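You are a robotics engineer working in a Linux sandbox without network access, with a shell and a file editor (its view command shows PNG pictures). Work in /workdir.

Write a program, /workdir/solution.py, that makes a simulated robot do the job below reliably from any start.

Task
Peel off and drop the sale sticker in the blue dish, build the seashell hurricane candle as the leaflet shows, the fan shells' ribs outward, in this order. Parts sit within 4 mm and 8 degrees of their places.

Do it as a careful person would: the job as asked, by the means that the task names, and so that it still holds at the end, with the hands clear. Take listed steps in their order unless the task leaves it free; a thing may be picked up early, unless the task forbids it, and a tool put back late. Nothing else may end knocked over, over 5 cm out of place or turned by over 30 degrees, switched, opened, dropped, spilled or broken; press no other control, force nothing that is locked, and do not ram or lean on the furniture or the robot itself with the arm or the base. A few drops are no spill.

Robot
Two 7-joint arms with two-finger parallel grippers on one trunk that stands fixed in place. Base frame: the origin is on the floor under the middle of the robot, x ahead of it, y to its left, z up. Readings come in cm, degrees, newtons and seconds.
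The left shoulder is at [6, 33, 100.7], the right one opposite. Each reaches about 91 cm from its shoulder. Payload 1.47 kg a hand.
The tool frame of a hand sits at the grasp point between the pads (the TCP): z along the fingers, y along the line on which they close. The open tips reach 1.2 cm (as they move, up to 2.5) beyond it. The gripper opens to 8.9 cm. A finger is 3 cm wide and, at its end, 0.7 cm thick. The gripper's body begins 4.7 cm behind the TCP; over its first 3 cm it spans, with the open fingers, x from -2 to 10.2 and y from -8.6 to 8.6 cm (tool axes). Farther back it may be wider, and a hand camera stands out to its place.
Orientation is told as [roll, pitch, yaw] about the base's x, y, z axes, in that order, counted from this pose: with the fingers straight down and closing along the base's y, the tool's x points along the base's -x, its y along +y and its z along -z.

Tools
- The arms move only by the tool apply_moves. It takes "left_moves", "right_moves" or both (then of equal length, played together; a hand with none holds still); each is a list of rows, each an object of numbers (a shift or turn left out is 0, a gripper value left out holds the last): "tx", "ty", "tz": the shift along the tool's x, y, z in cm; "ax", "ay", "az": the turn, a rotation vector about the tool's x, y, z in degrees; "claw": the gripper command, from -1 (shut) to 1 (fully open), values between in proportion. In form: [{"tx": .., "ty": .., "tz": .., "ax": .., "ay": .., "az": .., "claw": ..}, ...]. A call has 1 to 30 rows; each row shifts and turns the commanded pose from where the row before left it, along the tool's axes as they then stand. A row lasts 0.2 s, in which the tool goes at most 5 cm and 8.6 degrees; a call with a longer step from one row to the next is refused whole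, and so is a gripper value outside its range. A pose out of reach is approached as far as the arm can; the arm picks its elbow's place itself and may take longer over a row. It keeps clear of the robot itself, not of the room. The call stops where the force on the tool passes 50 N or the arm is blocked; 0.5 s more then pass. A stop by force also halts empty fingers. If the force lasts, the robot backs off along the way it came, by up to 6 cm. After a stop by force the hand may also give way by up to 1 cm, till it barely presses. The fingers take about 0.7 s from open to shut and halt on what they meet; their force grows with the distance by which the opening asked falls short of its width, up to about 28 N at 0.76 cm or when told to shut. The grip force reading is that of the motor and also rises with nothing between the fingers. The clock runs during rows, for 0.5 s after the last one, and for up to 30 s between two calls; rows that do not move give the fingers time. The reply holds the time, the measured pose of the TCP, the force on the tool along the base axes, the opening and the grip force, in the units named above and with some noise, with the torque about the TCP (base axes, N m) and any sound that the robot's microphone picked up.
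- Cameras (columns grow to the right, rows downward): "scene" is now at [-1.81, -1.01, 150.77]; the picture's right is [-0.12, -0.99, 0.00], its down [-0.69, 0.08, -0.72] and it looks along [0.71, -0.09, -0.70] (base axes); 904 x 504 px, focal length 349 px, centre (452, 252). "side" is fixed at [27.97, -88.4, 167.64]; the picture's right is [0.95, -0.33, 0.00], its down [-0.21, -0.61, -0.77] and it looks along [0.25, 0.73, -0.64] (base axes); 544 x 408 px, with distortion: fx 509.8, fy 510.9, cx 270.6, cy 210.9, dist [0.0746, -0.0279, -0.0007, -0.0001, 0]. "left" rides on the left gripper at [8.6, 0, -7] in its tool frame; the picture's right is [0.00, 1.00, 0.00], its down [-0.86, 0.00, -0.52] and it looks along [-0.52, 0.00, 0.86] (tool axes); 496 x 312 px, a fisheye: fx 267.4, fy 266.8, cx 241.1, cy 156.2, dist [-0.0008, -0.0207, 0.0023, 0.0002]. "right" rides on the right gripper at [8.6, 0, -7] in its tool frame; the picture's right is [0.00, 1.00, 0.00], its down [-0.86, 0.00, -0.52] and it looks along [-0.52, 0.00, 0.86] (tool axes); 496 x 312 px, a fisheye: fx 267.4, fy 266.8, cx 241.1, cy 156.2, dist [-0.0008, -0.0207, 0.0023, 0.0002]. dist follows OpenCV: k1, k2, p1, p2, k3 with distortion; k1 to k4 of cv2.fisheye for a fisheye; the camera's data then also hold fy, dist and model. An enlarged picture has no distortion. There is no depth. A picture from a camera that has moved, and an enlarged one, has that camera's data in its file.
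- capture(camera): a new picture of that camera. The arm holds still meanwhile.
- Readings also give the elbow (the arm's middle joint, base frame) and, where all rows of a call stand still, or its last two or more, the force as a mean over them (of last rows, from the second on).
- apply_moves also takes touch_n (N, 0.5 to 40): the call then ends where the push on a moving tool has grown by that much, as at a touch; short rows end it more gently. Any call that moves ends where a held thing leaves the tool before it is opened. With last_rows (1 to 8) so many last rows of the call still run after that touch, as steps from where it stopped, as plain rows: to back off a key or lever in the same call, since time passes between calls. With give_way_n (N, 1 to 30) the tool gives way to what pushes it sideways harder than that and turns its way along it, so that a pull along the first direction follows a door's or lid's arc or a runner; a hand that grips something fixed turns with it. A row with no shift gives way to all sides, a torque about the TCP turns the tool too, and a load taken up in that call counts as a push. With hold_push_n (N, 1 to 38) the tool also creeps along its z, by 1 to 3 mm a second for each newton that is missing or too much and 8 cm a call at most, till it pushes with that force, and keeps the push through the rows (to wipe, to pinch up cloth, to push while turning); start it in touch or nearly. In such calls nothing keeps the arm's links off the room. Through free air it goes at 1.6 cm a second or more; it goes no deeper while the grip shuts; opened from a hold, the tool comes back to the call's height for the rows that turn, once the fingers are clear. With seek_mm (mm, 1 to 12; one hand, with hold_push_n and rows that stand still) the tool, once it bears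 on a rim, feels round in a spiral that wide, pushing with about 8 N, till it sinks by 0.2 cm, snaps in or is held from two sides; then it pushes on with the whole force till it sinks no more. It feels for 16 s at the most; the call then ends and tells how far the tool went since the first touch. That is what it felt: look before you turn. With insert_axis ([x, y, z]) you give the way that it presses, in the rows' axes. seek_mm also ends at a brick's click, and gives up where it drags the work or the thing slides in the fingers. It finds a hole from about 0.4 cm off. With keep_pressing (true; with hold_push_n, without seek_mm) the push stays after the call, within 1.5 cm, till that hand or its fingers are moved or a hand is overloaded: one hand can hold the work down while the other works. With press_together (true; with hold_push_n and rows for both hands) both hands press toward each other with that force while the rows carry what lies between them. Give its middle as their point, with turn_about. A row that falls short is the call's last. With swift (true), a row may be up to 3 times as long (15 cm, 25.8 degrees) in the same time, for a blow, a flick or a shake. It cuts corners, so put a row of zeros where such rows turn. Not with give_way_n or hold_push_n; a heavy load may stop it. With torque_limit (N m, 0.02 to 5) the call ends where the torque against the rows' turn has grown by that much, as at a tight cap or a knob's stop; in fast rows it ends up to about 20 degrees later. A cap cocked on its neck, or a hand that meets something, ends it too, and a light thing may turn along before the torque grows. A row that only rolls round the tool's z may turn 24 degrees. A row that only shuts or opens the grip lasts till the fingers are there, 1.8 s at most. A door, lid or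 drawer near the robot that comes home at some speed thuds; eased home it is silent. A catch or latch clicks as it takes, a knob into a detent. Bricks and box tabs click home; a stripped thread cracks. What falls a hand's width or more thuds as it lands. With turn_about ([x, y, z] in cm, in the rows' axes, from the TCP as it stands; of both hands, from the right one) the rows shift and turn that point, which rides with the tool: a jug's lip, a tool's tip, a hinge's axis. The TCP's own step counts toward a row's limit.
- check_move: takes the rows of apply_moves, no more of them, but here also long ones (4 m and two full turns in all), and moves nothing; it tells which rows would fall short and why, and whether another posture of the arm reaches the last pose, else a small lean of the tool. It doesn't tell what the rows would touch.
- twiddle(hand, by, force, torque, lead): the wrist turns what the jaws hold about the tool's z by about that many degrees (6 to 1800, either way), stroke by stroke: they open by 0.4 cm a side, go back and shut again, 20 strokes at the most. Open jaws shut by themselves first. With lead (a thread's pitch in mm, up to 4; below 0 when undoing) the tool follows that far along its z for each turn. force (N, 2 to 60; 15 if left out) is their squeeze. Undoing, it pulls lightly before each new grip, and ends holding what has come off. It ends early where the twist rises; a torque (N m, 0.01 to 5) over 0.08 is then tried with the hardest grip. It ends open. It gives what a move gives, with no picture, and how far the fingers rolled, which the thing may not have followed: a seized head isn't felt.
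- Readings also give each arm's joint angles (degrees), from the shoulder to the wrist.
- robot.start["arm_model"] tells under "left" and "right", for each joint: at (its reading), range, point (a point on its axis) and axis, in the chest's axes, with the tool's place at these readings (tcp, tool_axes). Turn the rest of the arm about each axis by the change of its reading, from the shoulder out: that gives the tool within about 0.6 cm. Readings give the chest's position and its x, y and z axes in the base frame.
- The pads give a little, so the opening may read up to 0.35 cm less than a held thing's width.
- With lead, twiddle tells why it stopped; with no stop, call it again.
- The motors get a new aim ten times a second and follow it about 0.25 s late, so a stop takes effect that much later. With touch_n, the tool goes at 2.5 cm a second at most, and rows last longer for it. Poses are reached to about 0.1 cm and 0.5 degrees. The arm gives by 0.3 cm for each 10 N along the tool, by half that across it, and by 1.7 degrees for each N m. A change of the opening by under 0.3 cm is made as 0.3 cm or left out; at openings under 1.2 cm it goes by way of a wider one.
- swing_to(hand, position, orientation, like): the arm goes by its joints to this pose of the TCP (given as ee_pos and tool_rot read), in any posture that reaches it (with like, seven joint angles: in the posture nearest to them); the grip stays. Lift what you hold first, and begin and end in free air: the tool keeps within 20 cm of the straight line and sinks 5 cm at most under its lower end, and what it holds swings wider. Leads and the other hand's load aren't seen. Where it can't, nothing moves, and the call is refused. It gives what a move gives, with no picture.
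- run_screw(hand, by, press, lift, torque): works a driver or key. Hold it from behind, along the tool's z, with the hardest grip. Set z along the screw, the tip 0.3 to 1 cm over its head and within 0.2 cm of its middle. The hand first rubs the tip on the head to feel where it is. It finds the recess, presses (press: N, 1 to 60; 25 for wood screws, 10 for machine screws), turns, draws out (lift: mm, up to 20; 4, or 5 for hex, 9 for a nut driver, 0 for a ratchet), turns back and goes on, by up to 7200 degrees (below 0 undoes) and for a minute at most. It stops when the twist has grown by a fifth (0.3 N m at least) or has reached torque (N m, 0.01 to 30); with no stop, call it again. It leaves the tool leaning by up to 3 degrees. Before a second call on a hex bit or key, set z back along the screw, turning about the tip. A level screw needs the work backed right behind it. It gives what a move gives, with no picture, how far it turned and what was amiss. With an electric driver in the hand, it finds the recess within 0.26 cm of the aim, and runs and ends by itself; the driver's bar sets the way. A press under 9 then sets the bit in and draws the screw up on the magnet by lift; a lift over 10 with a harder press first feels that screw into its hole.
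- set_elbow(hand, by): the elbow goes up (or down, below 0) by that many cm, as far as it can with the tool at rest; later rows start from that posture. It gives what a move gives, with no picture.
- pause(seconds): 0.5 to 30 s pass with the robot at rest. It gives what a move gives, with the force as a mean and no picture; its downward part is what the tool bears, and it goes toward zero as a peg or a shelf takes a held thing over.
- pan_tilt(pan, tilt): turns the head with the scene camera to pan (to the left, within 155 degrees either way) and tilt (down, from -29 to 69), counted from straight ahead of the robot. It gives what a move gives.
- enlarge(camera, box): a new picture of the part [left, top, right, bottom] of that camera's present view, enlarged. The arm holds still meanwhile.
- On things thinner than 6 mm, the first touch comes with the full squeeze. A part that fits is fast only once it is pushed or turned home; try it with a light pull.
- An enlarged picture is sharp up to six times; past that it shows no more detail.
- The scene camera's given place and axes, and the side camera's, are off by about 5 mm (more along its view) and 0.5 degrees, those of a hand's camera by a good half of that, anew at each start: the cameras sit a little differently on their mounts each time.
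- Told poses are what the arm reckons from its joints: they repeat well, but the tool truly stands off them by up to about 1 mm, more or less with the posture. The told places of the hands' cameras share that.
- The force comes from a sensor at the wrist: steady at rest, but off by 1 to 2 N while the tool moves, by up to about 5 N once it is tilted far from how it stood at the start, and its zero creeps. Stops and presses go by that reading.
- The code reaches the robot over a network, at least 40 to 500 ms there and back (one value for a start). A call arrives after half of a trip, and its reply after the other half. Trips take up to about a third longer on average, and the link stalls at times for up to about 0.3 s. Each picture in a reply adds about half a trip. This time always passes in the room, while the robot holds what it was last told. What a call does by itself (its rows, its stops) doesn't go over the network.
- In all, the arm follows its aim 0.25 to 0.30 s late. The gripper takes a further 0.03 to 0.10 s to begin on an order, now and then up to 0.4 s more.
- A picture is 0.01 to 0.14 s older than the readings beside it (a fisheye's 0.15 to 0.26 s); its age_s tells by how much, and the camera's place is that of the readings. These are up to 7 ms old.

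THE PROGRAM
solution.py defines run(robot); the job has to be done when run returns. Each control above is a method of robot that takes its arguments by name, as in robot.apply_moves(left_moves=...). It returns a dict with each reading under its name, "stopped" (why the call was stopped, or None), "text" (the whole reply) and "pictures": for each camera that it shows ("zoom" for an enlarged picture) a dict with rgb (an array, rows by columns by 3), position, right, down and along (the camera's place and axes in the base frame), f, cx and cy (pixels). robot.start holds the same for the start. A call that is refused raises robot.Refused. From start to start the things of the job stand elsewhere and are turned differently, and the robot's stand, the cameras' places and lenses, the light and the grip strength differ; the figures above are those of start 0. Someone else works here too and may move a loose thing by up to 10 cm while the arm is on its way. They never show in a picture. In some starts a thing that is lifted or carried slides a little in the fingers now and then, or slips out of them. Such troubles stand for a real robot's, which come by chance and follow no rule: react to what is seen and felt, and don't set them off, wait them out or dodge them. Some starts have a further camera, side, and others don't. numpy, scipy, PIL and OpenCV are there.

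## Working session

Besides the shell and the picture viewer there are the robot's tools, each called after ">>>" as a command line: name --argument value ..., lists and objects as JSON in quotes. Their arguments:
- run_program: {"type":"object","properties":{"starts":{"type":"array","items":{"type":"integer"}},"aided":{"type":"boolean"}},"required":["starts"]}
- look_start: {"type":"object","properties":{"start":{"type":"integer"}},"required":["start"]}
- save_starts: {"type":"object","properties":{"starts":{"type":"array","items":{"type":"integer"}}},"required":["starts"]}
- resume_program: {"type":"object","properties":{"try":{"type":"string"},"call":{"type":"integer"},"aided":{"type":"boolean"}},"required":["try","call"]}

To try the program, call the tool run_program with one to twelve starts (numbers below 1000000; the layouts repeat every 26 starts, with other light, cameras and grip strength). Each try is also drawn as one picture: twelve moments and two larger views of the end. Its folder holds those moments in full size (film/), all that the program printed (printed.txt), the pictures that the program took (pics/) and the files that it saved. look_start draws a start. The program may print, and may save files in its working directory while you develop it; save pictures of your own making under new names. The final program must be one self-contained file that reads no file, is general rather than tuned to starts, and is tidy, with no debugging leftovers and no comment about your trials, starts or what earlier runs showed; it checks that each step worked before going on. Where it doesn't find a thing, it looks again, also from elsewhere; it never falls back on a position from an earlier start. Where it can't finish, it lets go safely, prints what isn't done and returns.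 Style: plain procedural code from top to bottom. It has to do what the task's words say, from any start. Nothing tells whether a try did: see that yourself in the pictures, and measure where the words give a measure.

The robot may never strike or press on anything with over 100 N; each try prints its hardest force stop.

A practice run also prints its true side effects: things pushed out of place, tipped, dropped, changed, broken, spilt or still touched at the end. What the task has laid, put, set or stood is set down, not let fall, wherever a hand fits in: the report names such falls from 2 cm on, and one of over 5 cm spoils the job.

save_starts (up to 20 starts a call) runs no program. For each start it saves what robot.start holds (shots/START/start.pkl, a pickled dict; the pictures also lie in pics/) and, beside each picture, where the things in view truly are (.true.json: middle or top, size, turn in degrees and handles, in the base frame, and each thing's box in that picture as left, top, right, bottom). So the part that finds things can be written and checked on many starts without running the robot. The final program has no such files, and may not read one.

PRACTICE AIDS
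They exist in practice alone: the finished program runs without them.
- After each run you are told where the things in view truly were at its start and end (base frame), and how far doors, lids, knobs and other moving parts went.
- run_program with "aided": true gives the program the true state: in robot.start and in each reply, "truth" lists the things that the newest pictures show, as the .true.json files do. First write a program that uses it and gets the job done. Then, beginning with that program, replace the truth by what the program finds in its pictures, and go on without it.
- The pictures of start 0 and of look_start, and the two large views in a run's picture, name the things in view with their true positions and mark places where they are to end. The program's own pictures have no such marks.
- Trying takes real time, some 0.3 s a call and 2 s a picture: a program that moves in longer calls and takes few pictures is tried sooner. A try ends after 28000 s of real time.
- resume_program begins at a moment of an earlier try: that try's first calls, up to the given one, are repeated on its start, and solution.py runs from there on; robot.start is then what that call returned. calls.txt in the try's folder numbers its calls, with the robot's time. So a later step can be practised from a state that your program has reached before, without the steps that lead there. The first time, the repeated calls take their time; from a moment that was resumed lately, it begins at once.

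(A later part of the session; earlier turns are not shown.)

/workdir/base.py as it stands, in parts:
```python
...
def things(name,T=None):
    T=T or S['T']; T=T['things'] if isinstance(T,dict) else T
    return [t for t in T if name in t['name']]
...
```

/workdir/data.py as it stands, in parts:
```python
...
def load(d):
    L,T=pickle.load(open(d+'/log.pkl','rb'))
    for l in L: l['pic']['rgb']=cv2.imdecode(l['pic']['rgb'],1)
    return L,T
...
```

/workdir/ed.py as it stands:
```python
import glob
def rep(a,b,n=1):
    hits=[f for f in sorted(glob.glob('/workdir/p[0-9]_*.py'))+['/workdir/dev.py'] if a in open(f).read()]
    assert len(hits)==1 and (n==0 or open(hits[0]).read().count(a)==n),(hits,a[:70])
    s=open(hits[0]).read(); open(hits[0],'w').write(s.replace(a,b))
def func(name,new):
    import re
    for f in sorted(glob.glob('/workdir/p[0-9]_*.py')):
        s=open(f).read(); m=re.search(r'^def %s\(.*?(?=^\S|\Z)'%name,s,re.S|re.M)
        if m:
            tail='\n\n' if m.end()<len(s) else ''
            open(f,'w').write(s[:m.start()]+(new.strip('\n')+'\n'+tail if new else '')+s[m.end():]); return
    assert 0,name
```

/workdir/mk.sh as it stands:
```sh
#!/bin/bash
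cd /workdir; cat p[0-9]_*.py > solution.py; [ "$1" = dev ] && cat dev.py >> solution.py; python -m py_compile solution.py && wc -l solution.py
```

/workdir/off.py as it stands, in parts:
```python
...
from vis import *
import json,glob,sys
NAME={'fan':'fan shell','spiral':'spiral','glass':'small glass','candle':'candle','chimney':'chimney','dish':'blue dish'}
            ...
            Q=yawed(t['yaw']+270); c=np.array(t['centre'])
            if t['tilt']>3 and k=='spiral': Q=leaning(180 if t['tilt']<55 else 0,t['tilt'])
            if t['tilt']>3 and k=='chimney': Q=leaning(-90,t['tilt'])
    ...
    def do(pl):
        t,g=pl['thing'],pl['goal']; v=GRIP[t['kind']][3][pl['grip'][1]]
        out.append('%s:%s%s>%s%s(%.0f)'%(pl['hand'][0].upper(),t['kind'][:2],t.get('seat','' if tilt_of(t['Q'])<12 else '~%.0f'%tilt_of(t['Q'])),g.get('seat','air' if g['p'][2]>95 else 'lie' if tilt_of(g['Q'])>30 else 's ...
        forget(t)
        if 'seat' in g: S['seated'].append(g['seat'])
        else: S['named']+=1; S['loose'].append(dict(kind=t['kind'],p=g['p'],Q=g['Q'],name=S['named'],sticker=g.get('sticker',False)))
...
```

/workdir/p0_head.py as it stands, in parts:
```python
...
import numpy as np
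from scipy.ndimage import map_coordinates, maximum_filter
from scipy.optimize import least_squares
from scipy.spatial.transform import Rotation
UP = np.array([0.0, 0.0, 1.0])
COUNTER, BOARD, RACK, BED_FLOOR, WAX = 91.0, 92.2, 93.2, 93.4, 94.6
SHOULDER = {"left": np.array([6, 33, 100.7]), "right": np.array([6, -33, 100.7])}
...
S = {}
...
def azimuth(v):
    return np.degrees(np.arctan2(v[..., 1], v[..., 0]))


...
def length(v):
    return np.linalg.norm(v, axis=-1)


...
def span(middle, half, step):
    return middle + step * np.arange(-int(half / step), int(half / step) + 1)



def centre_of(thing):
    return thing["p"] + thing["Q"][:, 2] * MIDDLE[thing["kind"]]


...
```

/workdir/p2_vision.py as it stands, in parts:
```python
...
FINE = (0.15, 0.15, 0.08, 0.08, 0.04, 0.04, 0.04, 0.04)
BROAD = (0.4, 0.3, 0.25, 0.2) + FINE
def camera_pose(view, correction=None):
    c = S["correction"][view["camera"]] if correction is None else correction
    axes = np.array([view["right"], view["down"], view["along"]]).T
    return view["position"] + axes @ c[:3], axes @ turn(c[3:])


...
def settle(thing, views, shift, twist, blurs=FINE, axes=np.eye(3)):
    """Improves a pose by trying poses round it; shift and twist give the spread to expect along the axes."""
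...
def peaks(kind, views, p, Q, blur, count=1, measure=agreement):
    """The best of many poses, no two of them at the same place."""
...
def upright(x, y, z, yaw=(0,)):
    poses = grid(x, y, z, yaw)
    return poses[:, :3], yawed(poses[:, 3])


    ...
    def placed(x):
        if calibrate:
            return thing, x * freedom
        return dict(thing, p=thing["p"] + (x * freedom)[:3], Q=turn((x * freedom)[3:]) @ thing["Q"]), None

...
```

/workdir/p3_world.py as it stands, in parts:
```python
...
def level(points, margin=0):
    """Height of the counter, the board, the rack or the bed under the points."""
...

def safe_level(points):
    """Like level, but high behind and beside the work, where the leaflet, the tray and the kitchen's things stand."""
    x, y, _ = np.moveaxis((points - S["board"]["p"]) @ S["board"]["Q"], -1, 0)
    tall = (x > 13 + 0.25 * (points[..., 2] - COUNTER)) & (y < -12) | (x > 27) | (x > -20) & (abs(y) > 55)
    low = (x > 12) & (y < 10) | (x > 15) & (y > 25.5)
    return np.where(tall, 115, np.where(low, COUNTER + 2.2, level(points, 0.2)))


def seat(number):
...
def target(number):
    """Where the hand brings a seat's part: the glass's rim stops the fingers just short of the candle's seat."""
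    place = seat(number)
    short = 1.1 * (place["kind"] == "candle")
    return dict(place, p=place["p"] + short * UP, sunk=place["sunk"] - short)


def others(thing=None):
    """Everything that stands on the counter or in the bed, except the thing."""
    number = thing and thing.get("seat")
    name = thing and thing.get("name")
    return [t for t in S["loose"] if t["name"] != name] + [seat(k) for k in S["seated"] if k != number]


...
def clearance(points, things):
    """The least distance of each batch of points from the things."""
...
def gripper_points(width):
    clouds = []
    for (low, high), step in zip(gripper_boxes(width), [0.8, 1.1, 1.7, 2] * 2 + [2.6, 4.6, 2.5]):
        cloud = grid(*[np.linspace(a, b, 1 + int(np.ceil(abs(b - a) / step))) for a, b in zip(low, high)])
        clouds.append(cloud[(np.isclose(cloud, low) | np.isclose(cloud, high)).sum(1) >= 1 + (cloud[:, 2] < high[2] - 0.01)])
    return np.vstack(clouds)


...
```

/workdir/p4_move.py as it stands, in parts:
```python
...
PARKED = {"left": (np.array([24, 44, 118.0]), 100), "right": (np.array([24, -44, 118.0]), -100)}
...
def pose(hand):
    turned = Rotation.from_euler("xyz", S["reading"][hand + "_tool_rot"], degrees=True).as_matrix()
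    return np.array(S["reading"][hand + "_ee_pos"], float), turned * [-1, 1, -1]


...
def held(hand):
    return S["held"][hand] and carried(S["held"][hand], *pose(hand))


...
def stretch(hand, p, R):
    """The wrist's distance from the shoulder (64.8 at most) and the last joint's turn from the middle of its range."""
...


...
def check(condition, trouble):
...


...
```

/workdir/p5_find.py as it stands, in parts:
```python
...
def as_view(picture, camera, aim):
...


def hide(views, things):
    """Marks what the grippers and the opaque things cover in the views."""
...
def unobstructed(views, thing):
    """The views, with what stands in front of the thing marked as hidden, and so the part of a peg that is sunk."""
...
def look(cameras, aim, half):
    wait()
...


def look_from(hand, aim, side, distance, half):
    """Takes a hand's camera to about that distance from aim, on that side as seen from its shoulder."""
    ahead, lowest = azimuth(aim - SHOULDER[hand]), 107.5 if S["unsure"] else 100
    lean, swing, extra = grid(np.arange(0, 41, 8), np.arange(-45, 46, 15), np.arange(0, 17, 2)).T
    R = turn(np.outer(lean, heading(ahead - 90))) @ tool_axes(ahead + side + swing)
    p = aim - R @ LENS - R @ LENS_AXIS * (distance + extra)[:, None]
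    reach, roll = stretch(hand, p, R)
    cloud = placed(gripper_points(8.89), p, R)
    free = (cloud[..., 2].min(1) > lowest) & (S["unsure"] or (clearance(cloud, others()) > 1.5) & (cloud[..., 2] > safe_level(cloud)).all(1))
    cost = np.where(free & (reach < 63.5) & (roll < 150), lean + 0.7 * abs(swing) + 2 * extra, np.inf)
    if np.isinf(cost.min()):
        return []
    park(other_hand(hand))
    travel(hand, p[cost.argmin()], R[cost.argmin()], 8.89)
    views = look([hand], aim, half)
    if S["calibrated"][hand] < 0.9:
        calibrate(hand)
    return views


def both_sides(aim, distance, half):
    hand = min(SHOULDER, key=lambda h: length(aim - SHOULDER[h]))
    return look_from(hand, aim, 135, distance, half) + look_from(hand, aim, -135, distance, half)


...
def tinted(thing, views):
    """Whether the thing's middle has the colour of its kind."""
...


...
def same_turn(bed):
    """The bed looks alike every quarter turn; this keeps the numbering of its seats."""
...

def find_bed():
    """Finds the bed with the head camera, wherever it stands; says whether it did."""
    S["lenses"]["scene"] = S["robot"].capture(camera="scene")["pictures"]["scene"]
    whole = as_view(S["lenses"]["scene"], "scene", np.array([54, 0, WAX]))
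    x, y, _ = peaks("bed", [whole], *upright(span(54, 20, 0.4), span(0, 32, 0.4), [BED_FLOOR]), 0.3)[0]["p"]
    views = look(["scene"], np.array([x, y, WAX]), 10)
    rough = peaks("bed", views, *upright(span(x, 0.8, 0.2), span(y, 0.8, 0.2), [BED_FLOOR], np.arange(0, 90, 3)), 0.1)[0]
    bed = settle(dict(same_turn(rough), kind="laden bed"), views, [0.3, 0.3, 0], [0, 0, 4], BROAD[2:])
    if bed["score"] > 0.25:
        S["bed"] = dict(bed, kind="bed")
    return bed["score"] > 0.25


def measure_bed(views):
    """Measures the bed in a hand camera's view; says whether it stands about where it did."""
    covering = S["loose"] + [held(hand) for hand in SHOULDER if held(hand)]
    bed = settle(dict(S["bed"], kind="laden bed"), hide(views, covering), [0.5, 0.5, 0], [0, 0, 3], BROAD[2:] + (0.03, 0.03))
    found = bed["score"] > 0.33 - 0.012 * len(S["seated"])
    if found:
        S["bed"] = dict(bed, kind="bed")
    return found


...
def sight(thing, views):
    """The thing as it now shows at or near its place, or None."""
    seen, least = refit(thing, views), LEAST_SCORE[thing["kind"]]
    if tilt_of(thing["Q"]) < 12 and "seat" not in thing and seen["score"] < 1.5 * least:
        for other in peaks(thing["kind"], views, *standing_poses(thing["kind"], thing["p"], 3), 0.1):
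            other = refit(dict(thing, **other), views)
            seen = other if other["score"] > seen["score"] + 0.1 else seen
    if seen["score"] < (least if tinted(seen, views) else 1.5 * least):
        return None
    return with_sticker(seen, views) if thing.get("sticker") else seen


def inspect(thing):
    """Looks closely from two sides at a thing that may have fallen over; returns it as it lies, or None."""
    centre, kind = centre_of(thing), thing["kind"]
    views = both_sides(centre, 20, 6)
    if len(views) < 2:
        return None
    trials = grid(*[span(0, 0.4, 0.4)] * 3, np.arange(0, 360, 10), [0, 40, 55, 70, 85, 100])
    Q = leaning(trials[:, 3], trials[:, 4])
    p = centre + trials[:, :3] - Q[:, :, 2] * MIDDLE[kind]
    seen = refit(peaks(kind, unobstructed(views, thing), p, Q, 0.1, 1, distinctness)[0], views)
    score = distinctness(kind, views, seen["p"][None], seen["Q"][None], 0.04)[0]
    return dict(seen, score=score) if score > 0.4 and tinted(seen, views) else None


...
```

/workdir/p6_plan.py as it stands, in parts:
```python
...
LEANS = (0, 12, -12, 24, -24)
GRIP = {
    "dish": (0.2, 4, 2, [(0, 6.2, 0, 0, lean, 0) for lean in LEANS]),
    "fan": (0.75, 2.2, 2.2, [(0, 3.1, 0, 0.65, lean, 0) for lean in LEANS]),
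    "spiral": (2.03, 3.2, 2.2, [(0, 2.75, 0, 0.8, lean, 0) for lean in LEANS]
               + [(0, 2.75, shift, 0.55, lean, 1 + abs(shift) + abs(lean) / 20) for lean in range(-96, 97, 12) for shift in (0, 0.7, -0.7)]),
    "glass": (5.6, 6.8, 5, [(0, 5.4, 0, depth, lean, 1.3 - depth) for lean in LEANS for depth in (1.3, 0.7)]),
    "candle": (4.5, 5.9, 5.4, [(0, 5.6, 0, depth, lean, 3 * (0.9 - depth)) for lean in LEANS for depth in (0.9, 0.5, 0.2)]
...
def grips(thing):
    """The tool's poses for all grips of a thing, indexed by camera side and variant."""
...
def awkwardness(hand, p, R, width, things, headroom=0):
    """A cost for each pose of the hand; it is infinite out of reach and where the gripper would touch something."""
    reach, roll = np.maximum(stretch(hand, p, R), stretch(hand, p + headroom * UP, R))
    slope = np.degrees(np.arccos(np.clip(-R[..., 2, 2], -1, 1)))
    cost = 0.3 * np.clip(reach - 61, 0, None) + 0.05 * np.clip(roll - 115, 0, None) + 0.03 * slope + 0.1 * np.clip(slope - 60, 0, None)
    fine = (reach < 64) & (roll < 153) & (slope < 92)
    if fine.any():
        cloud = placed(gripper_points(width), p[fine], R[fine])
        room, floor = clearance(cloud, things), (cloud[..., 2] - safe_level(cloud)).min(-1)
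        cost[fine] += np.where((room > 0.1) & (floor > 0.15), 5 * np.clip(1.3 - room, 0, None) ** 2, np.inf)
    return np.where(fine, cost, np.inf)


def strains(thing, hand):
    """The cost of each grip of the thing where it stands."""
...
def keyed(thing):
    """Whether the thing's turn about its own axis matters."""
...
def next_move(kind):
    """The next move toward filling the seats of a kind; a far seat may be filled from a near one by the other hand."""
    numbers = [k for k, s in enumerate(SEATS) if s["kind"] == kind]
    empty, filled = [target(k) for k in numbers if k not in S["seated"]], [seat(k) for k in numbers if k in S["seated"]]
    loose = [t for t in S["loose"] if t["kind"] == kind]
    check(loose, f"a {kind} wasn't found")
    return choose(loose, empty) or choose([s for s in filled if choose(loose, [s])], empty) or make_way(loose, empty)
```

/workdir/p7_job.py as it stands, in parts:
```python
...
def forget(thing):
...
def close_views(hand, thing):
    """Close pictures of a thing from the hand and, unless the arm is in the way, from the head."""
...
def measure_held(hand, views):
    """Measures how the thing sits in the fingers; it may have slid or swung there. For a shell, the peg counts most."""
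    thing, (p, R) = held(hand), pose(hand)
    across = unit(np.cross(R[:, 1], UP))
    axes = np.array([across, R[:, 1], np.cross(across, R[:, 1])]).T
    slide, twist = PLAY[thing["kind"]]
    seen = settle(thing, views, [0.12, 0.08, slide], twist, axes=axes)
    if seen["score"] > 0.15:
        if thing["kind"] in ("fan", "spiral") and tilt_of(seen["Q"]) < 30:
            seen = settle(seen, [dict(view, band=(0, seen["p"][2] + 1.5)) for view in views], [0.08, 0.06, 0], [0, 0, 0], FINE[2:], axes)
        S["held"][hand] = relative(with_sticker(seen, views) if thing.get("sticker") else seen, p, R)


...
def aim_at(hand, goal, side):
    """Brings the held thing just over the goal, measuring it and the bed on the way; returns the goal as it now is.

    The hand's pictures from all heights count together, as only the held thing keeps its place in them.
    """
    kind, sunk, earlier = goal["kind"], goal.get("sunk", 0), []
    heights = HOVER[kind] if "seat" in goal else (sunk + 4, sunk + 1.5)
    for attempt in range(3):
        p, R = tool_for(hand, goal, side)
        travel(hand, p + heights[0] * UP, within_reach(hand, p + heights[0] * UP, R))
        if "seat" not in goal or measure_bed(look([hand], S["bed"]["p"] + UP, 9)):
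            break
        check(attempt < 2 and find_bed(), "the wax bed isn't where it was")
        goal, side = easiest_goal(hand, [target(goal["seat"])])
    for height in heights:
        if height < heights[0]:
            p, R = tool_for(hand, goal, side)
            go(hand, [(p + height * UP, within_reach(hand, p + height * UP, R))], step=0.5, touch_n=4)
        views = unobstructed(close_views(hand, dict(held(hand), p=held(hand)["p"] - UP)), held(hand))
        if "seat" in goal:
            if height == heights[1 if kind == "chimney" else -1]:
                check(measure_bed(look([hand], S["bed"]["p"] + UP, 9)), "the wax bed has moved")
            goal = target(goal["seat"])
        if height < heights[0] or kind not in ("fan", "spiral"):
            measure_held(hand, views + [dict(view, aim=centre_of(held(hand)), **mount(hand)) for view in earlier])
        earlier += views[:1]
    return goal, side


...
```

View /workdir/v/a.png

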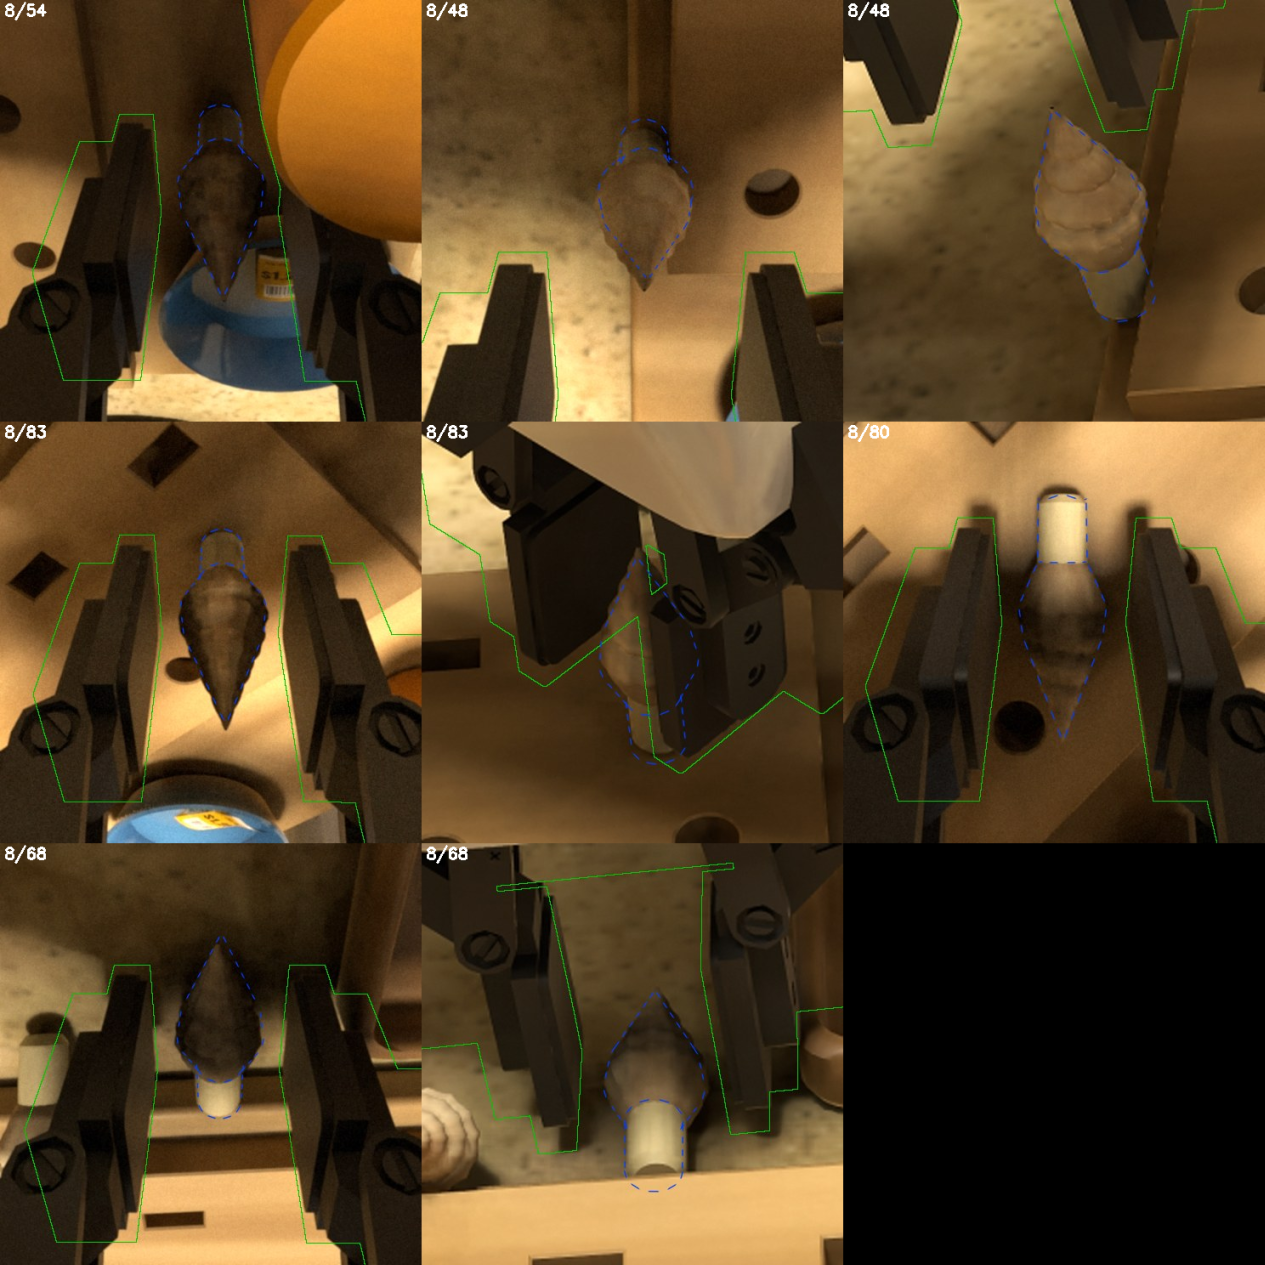

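```bash
cd /workdir && cat > e3.py <<'EOF'
from ed import *
rep('''from scipy.optimize import least_squares''','''from scipy.optimize import least_squares, linear_sum_assignment''')
rep('''from scipy.ndimage import map_coordinates, maximum_filter''','''from scipy.ndimage import map_coordinates''')
func('safe_level','''
def safe_level(points):
    """Like level, but higher behind and beside the work, where the leaflet, the tray, the scale and the kitchen's things stand."""
    x, y, _ = np.moveaxis((points - S["board"]["p"]) @ S["board"]["Q"], -1, 0)
    tall = (x > 13 + 0.25 * (points[..., 2] - COUNTER)) & (y < -12) | (x > 27) | (x > -20) & (abs(y) > 55)
    tray, scale = (x > 12.7) & (y < 14.2), np.hypot(np.clip(15.4 - x, 0, None), np.clip(27.9 - y, 0, None)) < 1.6
    return np.select([tall, x > 22.5, tray | scale], [115, COUNTER + 4, COUNTER + 2.2], level(points, 0.2))
''')
rep('''    if seen["score"] < (least if tinted(seen, views) else 1.5 * least):
        return None
''','''    stayed = length(centre_of(seen) - centre_of(thing)) < 0.25
    if seen["score"] < (least if stayed or tinted(seen, views) else 1.5 * least):
        return None
''')
rep('''if score > 0.4 and tinted(seen, views) else None''','''if score > 0.52 and tinted(seen, views) else None''')
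func('find_bed','''
def find_bed():
    """Finds the bed with the head camera, wherever it stands; says whether it did."""
    S["lenses"]["scene"] = S["robot"].capture(camera="scene")["pictures"]["scene"]
    whole = as_view(S["lenses"]["scene"], "scene", np.array([54, 0, WAX]))
    places = upright(span(54, 20, 0.4), span(0, 32, 0.4), [BED_FLOOR], [azimuth(S["bed"]["Q"][:, 0])])
    for x, y, _ in [t["p"] for t in peaks("laden bed", [whole], *places, 0.3, 2) + [S["bed"]] if "p" in t]:
        views = look(["scene"], np.array([x, y, WAX]), 10)
        rough = peaks("bed", views, *upright(span(x, 0.8, 0.2), span(y, 0.8, 0.2), [BED_FLOOR], np.arange(0, 90, 3)), 0.1)[0]
        bed = settle(dict(same_turn(rough), kind="laden bed"), views, [0.3, 0.3, 0], [0, 0, 4], BROAD[2:])
        if bed["score"] > 0.25:
            S["bed"] = dict(bed, kind="bed")
            return True
    return False
''')
func('measure_bed','''
def fit_bed(views):
    covering = S["loose"] + [held(hand) for hand in SHOULDER if held(hand)]
    return settle(dict(S["bed"], kind="laden bed"), hide(views, covering), [0.5, 0.5, 0], [0, 0, 3], BROAD[2:] + (0.03, 0.03))


def measure_bed(views):
    """Measures the bed in a hand camera's view; says whether it stands about where it did."""
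    bed = fit_bed(views)
    found = bed["score"] > 0.33 - 0.012 * len(S["seated"])
    if found:
        S["bed"] = dict(bed, kind="bed")
    return found


def align_head(views):
    """Shifts the head camera's mounting till it sees the bed where the hand's camera has measured it."""
    for view in [view for view in views if view["camera"] == "scene"]:
        seen = fit_bed([view])
        if seen["score"] > 0.3 and length(seen["p"] - S["bed"]["p"]) < 0.5:
            S["correction"]["scene"][:3] += camera_pose(view)[1].T @ (S["bed"]["p"] - seen["p"])
''')
rep('''        views = unobstructed(close_views(hand, dict(held(hand), p=held(hand)["p"] - UP)), held(hand))
        if "seat" in goal:
            if height == heights[1 if kind == "chimney" else -1]:
                check(measure_bed(look([hand], S["bed"]["p"] + UP, 9)), "the wax bed has moved")
            goal = target(goal["seat"])
        if height < heights[0] or kind not in ("fan", "spiral"):
            measure_held(hand, views + [''','''        views = close_views(hand, dict(held(hand), p=held(hand)["p"] - UP))
        if "seat" in goal:
            if height == heights[1 if kind == "chimney" else -1]:
                check(measure_bed(look([hand], S["bed"]["p"] + UP, 9)), "the wax bed has moved")
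            align_head(views)
            goal = target(goal["seat"])
        unobstructed(views, held(hand))
        if height < heights[0] or kind not in ("fan", "spiral"):
            measure_held(hand, views + [''')
rep('''    seen = settle(thing, views, [0.12, 0.08, slide], twist, axes=axes)''','''    seen = settle(thing, views, [0.12, 0.04 if thing["kind"] == "fan" else 0.08, slide], twist, axes=axes)''')
rep('''[0.08, 0.06, 0], [0, 0, 0], FINE[2:], axes)''','''[0.06, 0.04, 0], [0, 0, 0], FINE[2:], axes)''')
rep('''    "fan": (0.75, 2.2, 2.2, [(0, 3.1, 0, 0.65, lean, 0) for lean in LEANS]),
    "spiral": (2.03, 3.2, 2.2, [(0, 2.75, 0, 0.8, lean, 0) for lean in LEANS]
               + [(0, 2.75, shift, 0.55, lean, 1 + abs(shift) + abs(lean) / 20) for lean in range(-96, 97, 12) for shift in (0, 0.7, -0.7)]),
''','''    "fan": (0.75, 2.2, 2.2, [(0, 3.1, 0, 1 - abs(lean) / 150, lean, 0.12 * max(0, -lean)) for lean in LEANS]),
    "spiral": (2.03, 2.9, 2.2, [(0, 2.75, 0, 0.8, lean, 0.05 * max(0, -lean)) for lean in LEANS]
               + [(0, 2.7, shift, 0.55, lean, 1 + 2 * shift ** 2 + abs(lean) / 20) for lean in range(-132, 133, 12) for shift in (0, 0.7, -0.7, 1.2, -1.2)]),
''')
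rep('''(roll < 153) & (slope < 92)''','''(roll < 153) & (slope < 64)''')
rep(''' + 0.03 * slope + 0.1 * np.clip(slope - 60, 0, None)''',''' + 0.03 * slope + 0.1 * np.clip(slope - 45, 0, None)''')
func('choose','''
def ways(things, goals, hands=SHOULDER):
    """For each hand, thing and goal, the easiest grip that takes the thing there, if there is one."""
    plans = []
    for hand in hands if things and goals else []:
        starts = [(thing, strains(thing, hand)) for thing in map(rolled_level, things)]
        for j, goal in enumerate(goals if any(np.isfinite(start).any() for _, start in starts) else []):
            end = strains(dict(goal, name=things[0].get("name")) if len(things) == 1 else goal, hand)
            for i, (thing, start) in enumerate(starts):
                total = start + (end if keyed(goal) else end.min(0))
                total += S["troubles"] * 0.3 * np.random.default_rng(S["troubles"]).random(total.shape)
                cost = total.min() + (length(pose(hand)[0] - PARKED[hand][0]) < 2) - 0.02 * goal["p"][0]
                plans.append(dict(cost=cost, hand=hand, thing=thing, goal=goal, grip=np.unravel_index(total.argmin(), total.shape), pair=(i, j)))
    return sorted([plan for plan in plans if np.isfinite(plan["cost"])], key=lambda plan: plan["cost"])


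def choose(things, goals, hands=SHOULDER):
    return next(iter(ways(things, goals, hands)), None)


def share_out(things, goals):
    """The first move of the easiest way to share the things out among the goals, or None."""
    plans, cost = ways(things, goals), np.full((len(things), len(goals)), 30.0)
    for plan in plans[::-1]:
        cost[plan["pair"]] = plan["cost"]
    pairs = list(zip(*linear_sum_assignment(cost)))
    return next((plan for plan in plans if plan["pair"] in pairs), None)
''')
rep('''    return choose(loose, empty) or choose([s''','''    return share_out(loose, empty) or choose([s''')
rep('''    return look_from(hand, aim, 135, distance, half) + look_from(hand, aim, -135, distance, half)''','''    return look_from(hand, aim, 120, distance, half) + look_from(hand, aim, -120, distance, half)''')
EOF
python e3.py && ./mk.sh dev && sed -i "s/Q=leaning(180 if t\['tilt'\]<55 else 0,t\['tilt'\])/Q=leaning(180 if t['tilt']<55 else 90 if n in(11,23) else 0,t['tilt'])/" off.py && (python off.py 0 1 2 3 4 5 6 7 8 9 10 11 12 > o1.txt 2>&1 & python off.py 13 14 15 16 17 18 19 20 21 22 23 24 25 > o2.txt 2>&1; wait; cat o1.txt o2.txt)
```

```text
1666 solution.py
0 R:gl>air/12(5) L:fa>2(1) L:fa>3(1) L:fa>0(1) L:fa>1(1) L:sp>5(1) L:sp>6(1) L:sp>7(1) R:sp>4(2) R:gl>8(4) R:ca>9(3) R:ch>10(0) 12s
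1 L:gl>spot(5) R:gl>air/12(5) L:fa>0(1) L:fa>2(1) L:fa>3(1) L:fa>1/12(9) L:sp>4(1) R:sp>5(1) L:sp>7(1) L:sp>6(1) L:gl>8(4) L:ca>9(3) R:ch>10(0) 15s
2 R:gl>air/12(9) L:fa>2(1) R:fa>1(1) L:fa>3(1) R:fa>0/12(3) R:sp>4(1) R:sp>5(1) L:sp>6(1) L:sp>7(2) R:gl>8(4) R:ca>9(3) R:ch>10(0) 10s
3 R:gl>air/12(5) L:fa>2(1) L:fa>3(1) L:fa>0(1) L:fa>1(2) R:sp>4(1) L:sp>5(1) L:sp>7(1) L:sp>6/12(4) R:gl>8(4) R:ca>9(3) R:ch>10(0) 10s
4 R:gl>air/12(7) L:fa>1(1) L:fa>2(1) L:fa>0/12(5) L:fa>3/24(6) L:sp>5(1) R:sp>7/-12(5) L:sp>6/-12(5) L:sp>4/-12(5) R:gl>8(4) R:ca>9(3) R:ch>10(0) 8s
5 R:gl>air/12(7) L:fa>2(1) L:fa>3(1) L:fa>0(1) L:fa>1(1) R:sp>4(1) L:sp>5(1) L:sp>6(1) R:sp>7(1) R:gl>8(4) R:ca>9(3) R:ch>10(0) 10s
6 R:gl>air/12(5) L:fa>0(1) L:fa>2(1) L:fa>3(1) L:fa>1(1) L:sp>5(1) L:sp>4(1) L:sp>7(1) L:sp>6(2) R:gl>8(4) L:ca>9(3) R:ch>10(0) 10s
7 R:gl>air/24(9) L:fa>2(2) R:fa>3/12(3) L:fa>1/12(10) L:fa>0/-12(12) L:sp>5(1) R:sp>7(2) L:sp>4(2) L:sp>6/-12(5) R:gl>8(4) R:ca>9(3) R:ch>10(0) 9s
8 R:gl>air/12(5) R:fa>1(1) L:fa>3(1) L:fa>0(2) L:fa>2(5) L:sp>5(1) L:sp>6(2) R:sp~45>4(7) NONE-spiral R:gl>8(4) R:ca>9(3) R:ch>10(0) 28s
9 R:gl>air/24(8) L:fa>2(1) R:fa>0/12(4) L:fa>3(6) R:fa>1(7) L:sp>6(1) L:sp>5(2) R:sp>4/12(5) R:sp~47>7(11) R:gl>8(4) R:ca>9(3) R:ch>10(0) 7s
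10 R:gl>air/12(6) L:fa>2(1) L:fa>3(1) L:fa>1(1) L:fa>0(1) L:sp>5(1) L:sp>7(1) L:sp>6(2) L:sp>4/12(4) L:gl>8(4) L:ca>9(3) R:ch>10(0) 9s
11 R:gl>spot(2) R:gl>air/12(4) L:fa>2(1) L:fa>3(1) L:fa>1/12(4) L:fa>0/12(4) L:sp>5(2) L:sp>6(3) L:sp>7(2) L:sp~98>lie/-96(26) L:sp~85>spot/-60(14) R:sp>4(1) R:gl>8(4) R:ca>9(3) R:ch>10(0) 44s
12 R:gl>air/12(5) R:fa>1(1) R:fa>0/12(4) L:fa>3/12(4) L:fa>2/12(4) R:sp>4(1) L:sp>5/-12(6) L:sp>7/-12(6) NONE-spiral R:gl>8(4) R:ca>9(3) R:ch>10(0) 20s
13 R:gl>air/12(6) L:fa>1(1) L:fa>0(1) L:fa>2(1) L:fa>3/12(9) L:sp>5(1) L:sp>4(1) L:sp>6(1) L:sp~65>lie/-108(34) L:sp~85>spot/-60(14) L:sp>7(1) L:gl>8(4) L:ca>9(3) R:ch>10(0) 50s
14 R:gl>air/24(5) L:fa>2(1) L:fa>3(1) L:fa>0(1) L:fa>1(2) L:sp>5(1) L:sp>6(1) L:sp>7(2) L:sp>4/-12(6) R:gl>8(4) L:ca>9(4) R:ch>10(0) 7s
15 R:gl>air/12(6) L:fa>1(1) L:fa>0(1) L:fa>2(1) L:fa>3(1) L:sp>5(1) L:sp>7(1) L:sp>6(2) L:sp>4(1) L:gl>8(4) L:ca>9(3) R:ch>10(0) 8s
16 R:gl>air/12(4) L:fa>2(1) L:fa>3(1) L:fa>1(2) L:fa>0(3) R:sp>4(1) L:sp>5(1) L:sp>6(1) L:sp~63>lie/-108(40) L:sp~85>spot/-60(14) L:sp>7(1) R:gl>8(4) L:ca>9(4) R:ch>10(0) 46s
17 NOPEEL L:fa>0(1) L:fa>3(1) L:fa>1(1) L:fa>2(2) L:sp>7(1) L:sp>4(1) L:sp>5(1) L:sp>6(2) NONE-glass R:ca>9(0) R:ch>10(0) 16s
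18 R:gl>air/24(8) L:fa>2(1) L:fa>3(1) L:fa>1(2) L:fa>0(2) L:sp>5(1) L:sp>6(1) L:sp>7(1) L:sp>4/12(5) R:gl>8(4) L:ca>9(4) R:ch>10(0) 9s
19 R:gl>air/12(3) L:fa>2(1) R:fa>1(1) L:fa>3(1) L:fa>0/12(6) L:sp>6(1) L:sp>5(2) R:sp>4(2) L:sp>7(2) R:gl>8(4) R:ca>9(3) R:ch>10(0) 9s
20 R:gl>air/12(4) L:fa>2(1) L:fa>3(1) L:fa>1(2) L:fa>0(2) L:sp>5(1) L:sp>6(1) L:sp>7(1) L:sp>4/12(5) R:gl>8(4) R:ca>9(5) R:ch>10(0) 8s
21 R:gl>air/12(4) L:fa>0(1) L:fa>3(4) R:fa>2/12(4) L:fa>1/24(11) R:sp>5(2) L:sp>7(1) L:sp>4/-12(5) L:sp>6/-12(6) R:gl>8(4) R:ca>9(3) R:ch>10(0) 8s
22 R:gl>air/12(10) L:fa>3(1) L:fa>2(1) L:fa>1/12(4) L:fa>0/12(4) L:sp>6(1) L:sp>7(2) L:sp>5(2) NONE-spiral R:gl>8(4) R:ca>9(3) R:ch>10(0) 22s
23 R:gl>air/24(7) L:fa>1(1) L:fa>2(1) L:fa>0(1) L:fa>3(1) L:sp>5(1) L:sp>4(1) R:sp>7(1) L:sp~81>lie/84(24) L:sp~85>spot/-60(14) L:sp>6(1) L:gl>8(4) L:ca>9(3) R:ch>10(0) 55s
24 R:gl>air/24(6) L:fa>1(1) R:fa>2(1) L:fa>0(2) R:fa>3/12(3) R:sp>6(1) L:sp>4(1) L:sp>5(2) R:sp>7(2) R:gl>8(4) R:ca>9(3) R:ch>10(0) 10s
25 R:gl>air/12(6) L:fa>3(1) L:fa>2(1) R:fa>1/12(3) L:fa>0/24(6) R:sp>5(1) R:sp>4(1) L:sp>6(1) L:sp~81>lie/-84(28) L:sp~85>spot/-60(15) R:sp>7(2) R:gl>8(4) R:ca>9(3) R:ch>10(0) 39s
```

```bash
cd /workdir && grep -A17 "^== 17 " tab.txt | cut -c1-110; python - <<'EOF'
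import re
s=open('/workdir/off.py').read()
s=s.replace("        forget(t)\n","""        if pl['cost']>6 and 'V' in os.environ:
            for x in(t,g):
                P,R=grips(x); c=strains(dict(x,name=t.get('name')),pl['hand']); i=pl['grip'] if x is t or keyed(x) else (c[:,pl['grip'][1]].argmin(),pl['grip'][1]); P,R=P[i],R[i]
                cl=placed(gripper_points(GRIP[t['kind']][1]),P,R)
                print('   ',n,out[-1],v[2],P,'cost %.1f'%c[i],'reach/roll',np.array(stretch(pl['hand'],P,R)),'slope %.0f'%np.degrees(np.arccos(-R[2,2])),'room',[(o['kind'],round(float(clearance(cl[None],[o])[0]),1)) for o in others(t) if clearance(cl[None],[o])[0]<1.3 and o.get('seat',-1)!=x.get('seat',-2)][:3],'floor %.1f'%(cl[:,2]-safe_level(cl)).min())
        forget(t)
""").replace("import json,glob,sys","import json,glob,sys,os")
open('/workdir/off.py','w').write(s)
EOF
(V=1 python off.py 1 7 9 > o1.txt 2>&1 & V=1 python off.py 21 22 2 > o2.txt 2>&1; wait; cat o1.txt o2.txt | grep "^  ")
```

```text
    1 L:fa>1/12(9) 0 [56.22 30.72 96.83] cost 6.6 reach/roll [47.19 92.6 ] slope 12 room [('spiral', 0.2)] floor 0.9
    1 L:fa>1/12(9) 0 [54.07  0.66 98.03] cost 2.4 reach/roll [58.   55.21] slope 12 room [('spiral', 0.7), ('spiral', 0.7), ('spiral', 0.7)] floor 0.7
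    7 R:gl>air/24(9) 0 [ 50.7  -29.54  98.37] cost 2.2 reach/roll [ 34.48 144.43] slope 24 room [] floor 3.8
    7 R:gl>air/24(9) 0 [ 50.73 -17.   102.57] cost 6.4 reach/roll [ 39.86 137.76] slope 24 room [] floor 5.6
    7 L:fa>1/12(10) 0 [66.03  7.63 96.83] cost 7.5 reach/roll [ 59.15 111.8 ] slope 12 room [('spiral', 0.1)] floor 0.9
    7 L:fa>1/12(10) 0 [51.95 -9.34 98.03] cost 2.6 reach/roll [60.92 70.57] slope 12 room [('fan', 0.7), ('spiral', 0.7), ('spiral', 0.7)] floor 0.7
    7 L:fa>0/-12(12) 0 [66.03 12.57 96.83] cost 8.5 reach/roll [ 61.32 109.1 ] slope 12 room [('spiral', 0.2)] floor 0.9
    7 L:fa>0/-12(12) 0 [ 57.96 -11.17  98.03] cost 3.8 reach/roll [59.47 22.25] slope 12 room [('spiral', 0.7), ('spiral', 0.7), ('spiral', 0.7)] floor 0.7
    9 R:gl>air/24(8) 0 [ 45.3  -31.66  98.37] cost 2.6 reach/roll [ 29.24 152.22] slope 24 room [] floor 3.8
    9 R:gl>air/24(8) 0 [ 53.17 -15.6  102.57] cost 5.3 reach/roll [51.89 81.94] slope 24 room [] floor 5.6
    9 R:sp~47>7(11) 1.2 [64.67  2.9  95.44] cost 5.5 reach/roll [48.54 44.79] slope 47 room [] floor 0.8
    9 R:sp~47>7(11) 1.2 [ 55.47 -16.71  98.05] cost 5.6 reach/roll [49.64 25.23] slope 0 room [('candle', 1.0), ('chimney', 1.0), ('dish', 1.0)] floor 1.0
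    21 L:fa>1/24(11) 0 [66.12 21.27 96.8 ] cost 5.9 reach/roll [55.48 99.56] slope 24 room [('spiral', 0.3), ('spiral', 0.5), ('spiral', 0.5)] floor 0.7
    21 L:fa>1/24(11) 0 [ 54.8  -18.71  98.  ] cost 5.1 reach/roll [ 59.49 134.09] slope 24 room [('spiral', 0.5), ('spiral', 0.5), ('spiral', 0.5)] floor 0.5
    22 R:gl>air/12(10) 0 [ 66.19 -21.98  99.01] cost 1.5 reach/roll [ 55.53 120.53] slope 12 room [('chimney', 1.1)] floor 4.6
    22 R:gl>air/12(10) 0 [ 55.65  -9.26 107.21] cost 8.9 reach/roll [ 52.4  145.77] slope 12 room [] floor 10.4
    2 R:gl>air/12(9) 0 [ 48.45 -24.89  98.42] cost 2.0 reach/roll [45.95 41.03] slope 12 room [('chimney', 0.7)] floor 4.1
    2 R:gl>air/12(9) 0 [ 50.71 -14.15 102.62] cost 6.9 reach/roll [ 44.6  142.54] slope 12 room [] floor 5.9
```

```bash
cd /workdir && cat > e4.py <<'EOF'
from ed import *
rep('"fan": (0.75, 2.2, 2.2,','"fan": (0.75, 1.9, 2.2,')
rep('(room > 0.1) & (floor > 0.15)','(room > 0.25) & (floor > 0.15)')
rep('''np.hypot(np.clip(15.4 - x, 0, None), np.clip(27.9 - y, 0, None)) < 1.6
    return np.select([tall, x > 22.5, tray | scale], [115, COUNTER + 4, COUNTER + 2.2], level(points, 0.2))''','''np.hypot(np.clip(15.6 - x, 0, None), np.clip(27.9 - y, 0, None)) < 1.6
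    return np.select([tall, x > 22.5, scale, tray], [115, COUNTER + 4, COUNTER + 2.3, COUNTER + 2], level(points, 0.2))''')
EOF
python e4.py; python - <<'EOF'
import json,glob
T={}
for f in glob.glob('/workdir/shots/17/pics/*.true.json'):
    j=json.load(open(f)); j=j['things'] if isinstance(j,dict) else j
    for t in j: T[t['name'],tuple(t.get('centre',()))]=t
for t in T.values(): print(t['name'],t.get('centre'),t.get('yaw'),t.get('tilt'))
EOF
python - <<'EOF'
import cv2
im=cv2.imread(__import__('glob').glob('/workdir/shots/17/pics/*scene.png')[0])[120:340,300:760]; cv2.imwrite('/workdir/v/a.png',cv2.resize(im,None,fx=2.2,fy=2.2,interpolation=cv2.INTER_CUBIC))
EOF
```

```text
sale sticker [64.1, -18.6, 97.9] -179.0 90
blue dish [47.6, 21.6, 93.2] 98.0 0
wax bed [50.3, -8.1, 93.4] 71.0 0
pink fan shell [61.2, 28.5, 94.4] -90.0 0
brown spiral shell [64.9, 31.3, 95.0] -42.0 0
pink fan shell [61.2, 22.9, 94.4] -90.0 0
brown spiral shell [70.8, 20.7, 93.8] 59.0 0
pink fan shell [61.2, 17.3, 94.4] -90.0 0
brown spiral shell [55.3, 17.3, 95.0] -90.0 0
pink fan shell [61.2, 11.7, 94.4] -90.0 0
brown spiral shell [47.6, 34.0, 93.8] 59.0 0
small glass [64.2, -21.6, 95.3] -179.0 0
tall orange candle [46.8, 13.0, 95.9] -90.0 0
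glass chimney [52.5, -35.4, 98.0] 101.0 10
project board [53.8, -1.0, 92.1] -90.0 0
whelk shell [71.0, -2.8, 92.3] 64.0 0
```

```bash
cd /workdir && python - <<'EOF'
import cv2,numpy as np,glob,pickle
a=cv2.imread('shots/0/pics/'+[f for f in __import__('os').listdir('shots/0/pics') if f.endswith('side.png')][0]); b=cv2.imread(glob.glob('shots/0/pics/*scene.png')[0])
A=cv2.resize(a[40:300,200:544],None,fx=2.5,fy=2.5,interpolation=cv2.INTER_CUBIC); B=cv2.resize(b[60:320,380:680],None,fx=2.5,fy=2.5,interpolation=cv2.INTER_CUBIC)
cv2.imwrite('v/a.png',np.hstack([A,B])); print(A.shape,B.shape)
EOF
```

```text
(650, 860, 3) (650, 750, 3)
```

View /workdir/v/a.png

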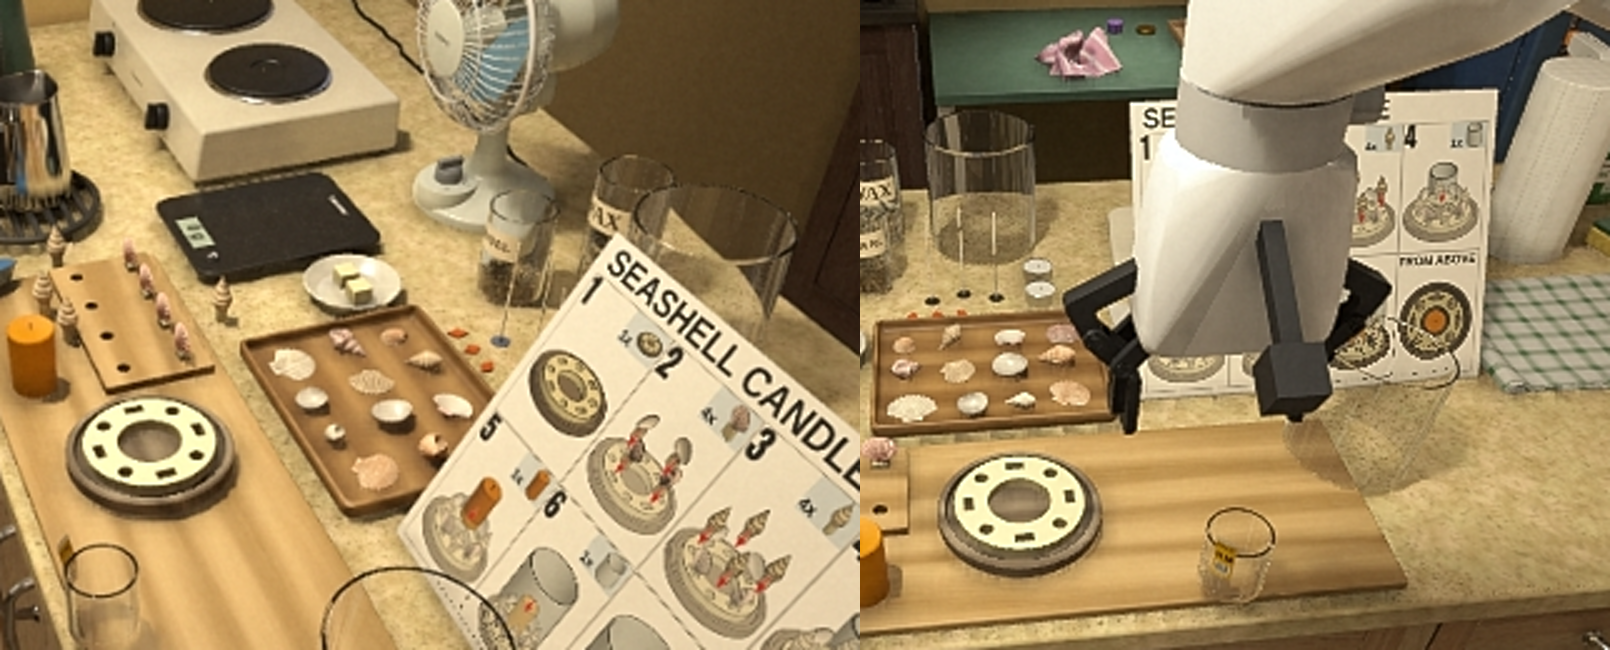

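```bash
cd /workdir && python - <<'EOF'
import pickle,numpy as np,cv2
st=pickle.load(open('shots/0/start.pkl','rb')); P=st['pictures']
def ray(c,u):
    p=P[c]; K=np.array([[p['f'],0,p['cx']],[0,p.get('fy',p['f']),p['cy']],[0,0,1]]); x=cv2.undistortPoints(np.array([[u]],float),K,np.array(p.get('dist',[0]*5),float))[0,0]
    d=x[0]*np.array(p['right'])+x[1]*np.array(p['down'])+np.array(p['along']); return np.array(p['position']),d/np.linalg.norm(d)
def tri(a,b):
    (o1,d1),(o2,d2)=ray('side',a),ray('scene',b); t=np.linalg.lstsq(np.c_[d1,-d2],o2-o1,rcond=None)[0]; return (o1+t[0]*d1+o2+t[1]*d2)/2-[53.8,-6,0],np.linalg.norm(o1+t[0]*d1-o2-t[1]*d2)
print(tri((444.8,132.8),(488,101.2)),tri((359.2,250.8),(493.2,219.2)))
for u,z in(((627.2,210.4),91.5),((634.8,96),115)):
    o,d=ray('scene',u); print(o+d*(z-o[2])/d[2]-[53.8,-6,0])
EOF
```

```text
(array([ 31.89467627, -14.59276981, 117.05422878]), np.float64(0.3414837915695576)) (array([ 17.19531903, -14.94199786,  91.15098085]), np.float64(0.7393685207125533))
[ 15.59262524 -52.63669692  91.5       ]
[ 35.56820427 -56.19342435 115.        ]
```

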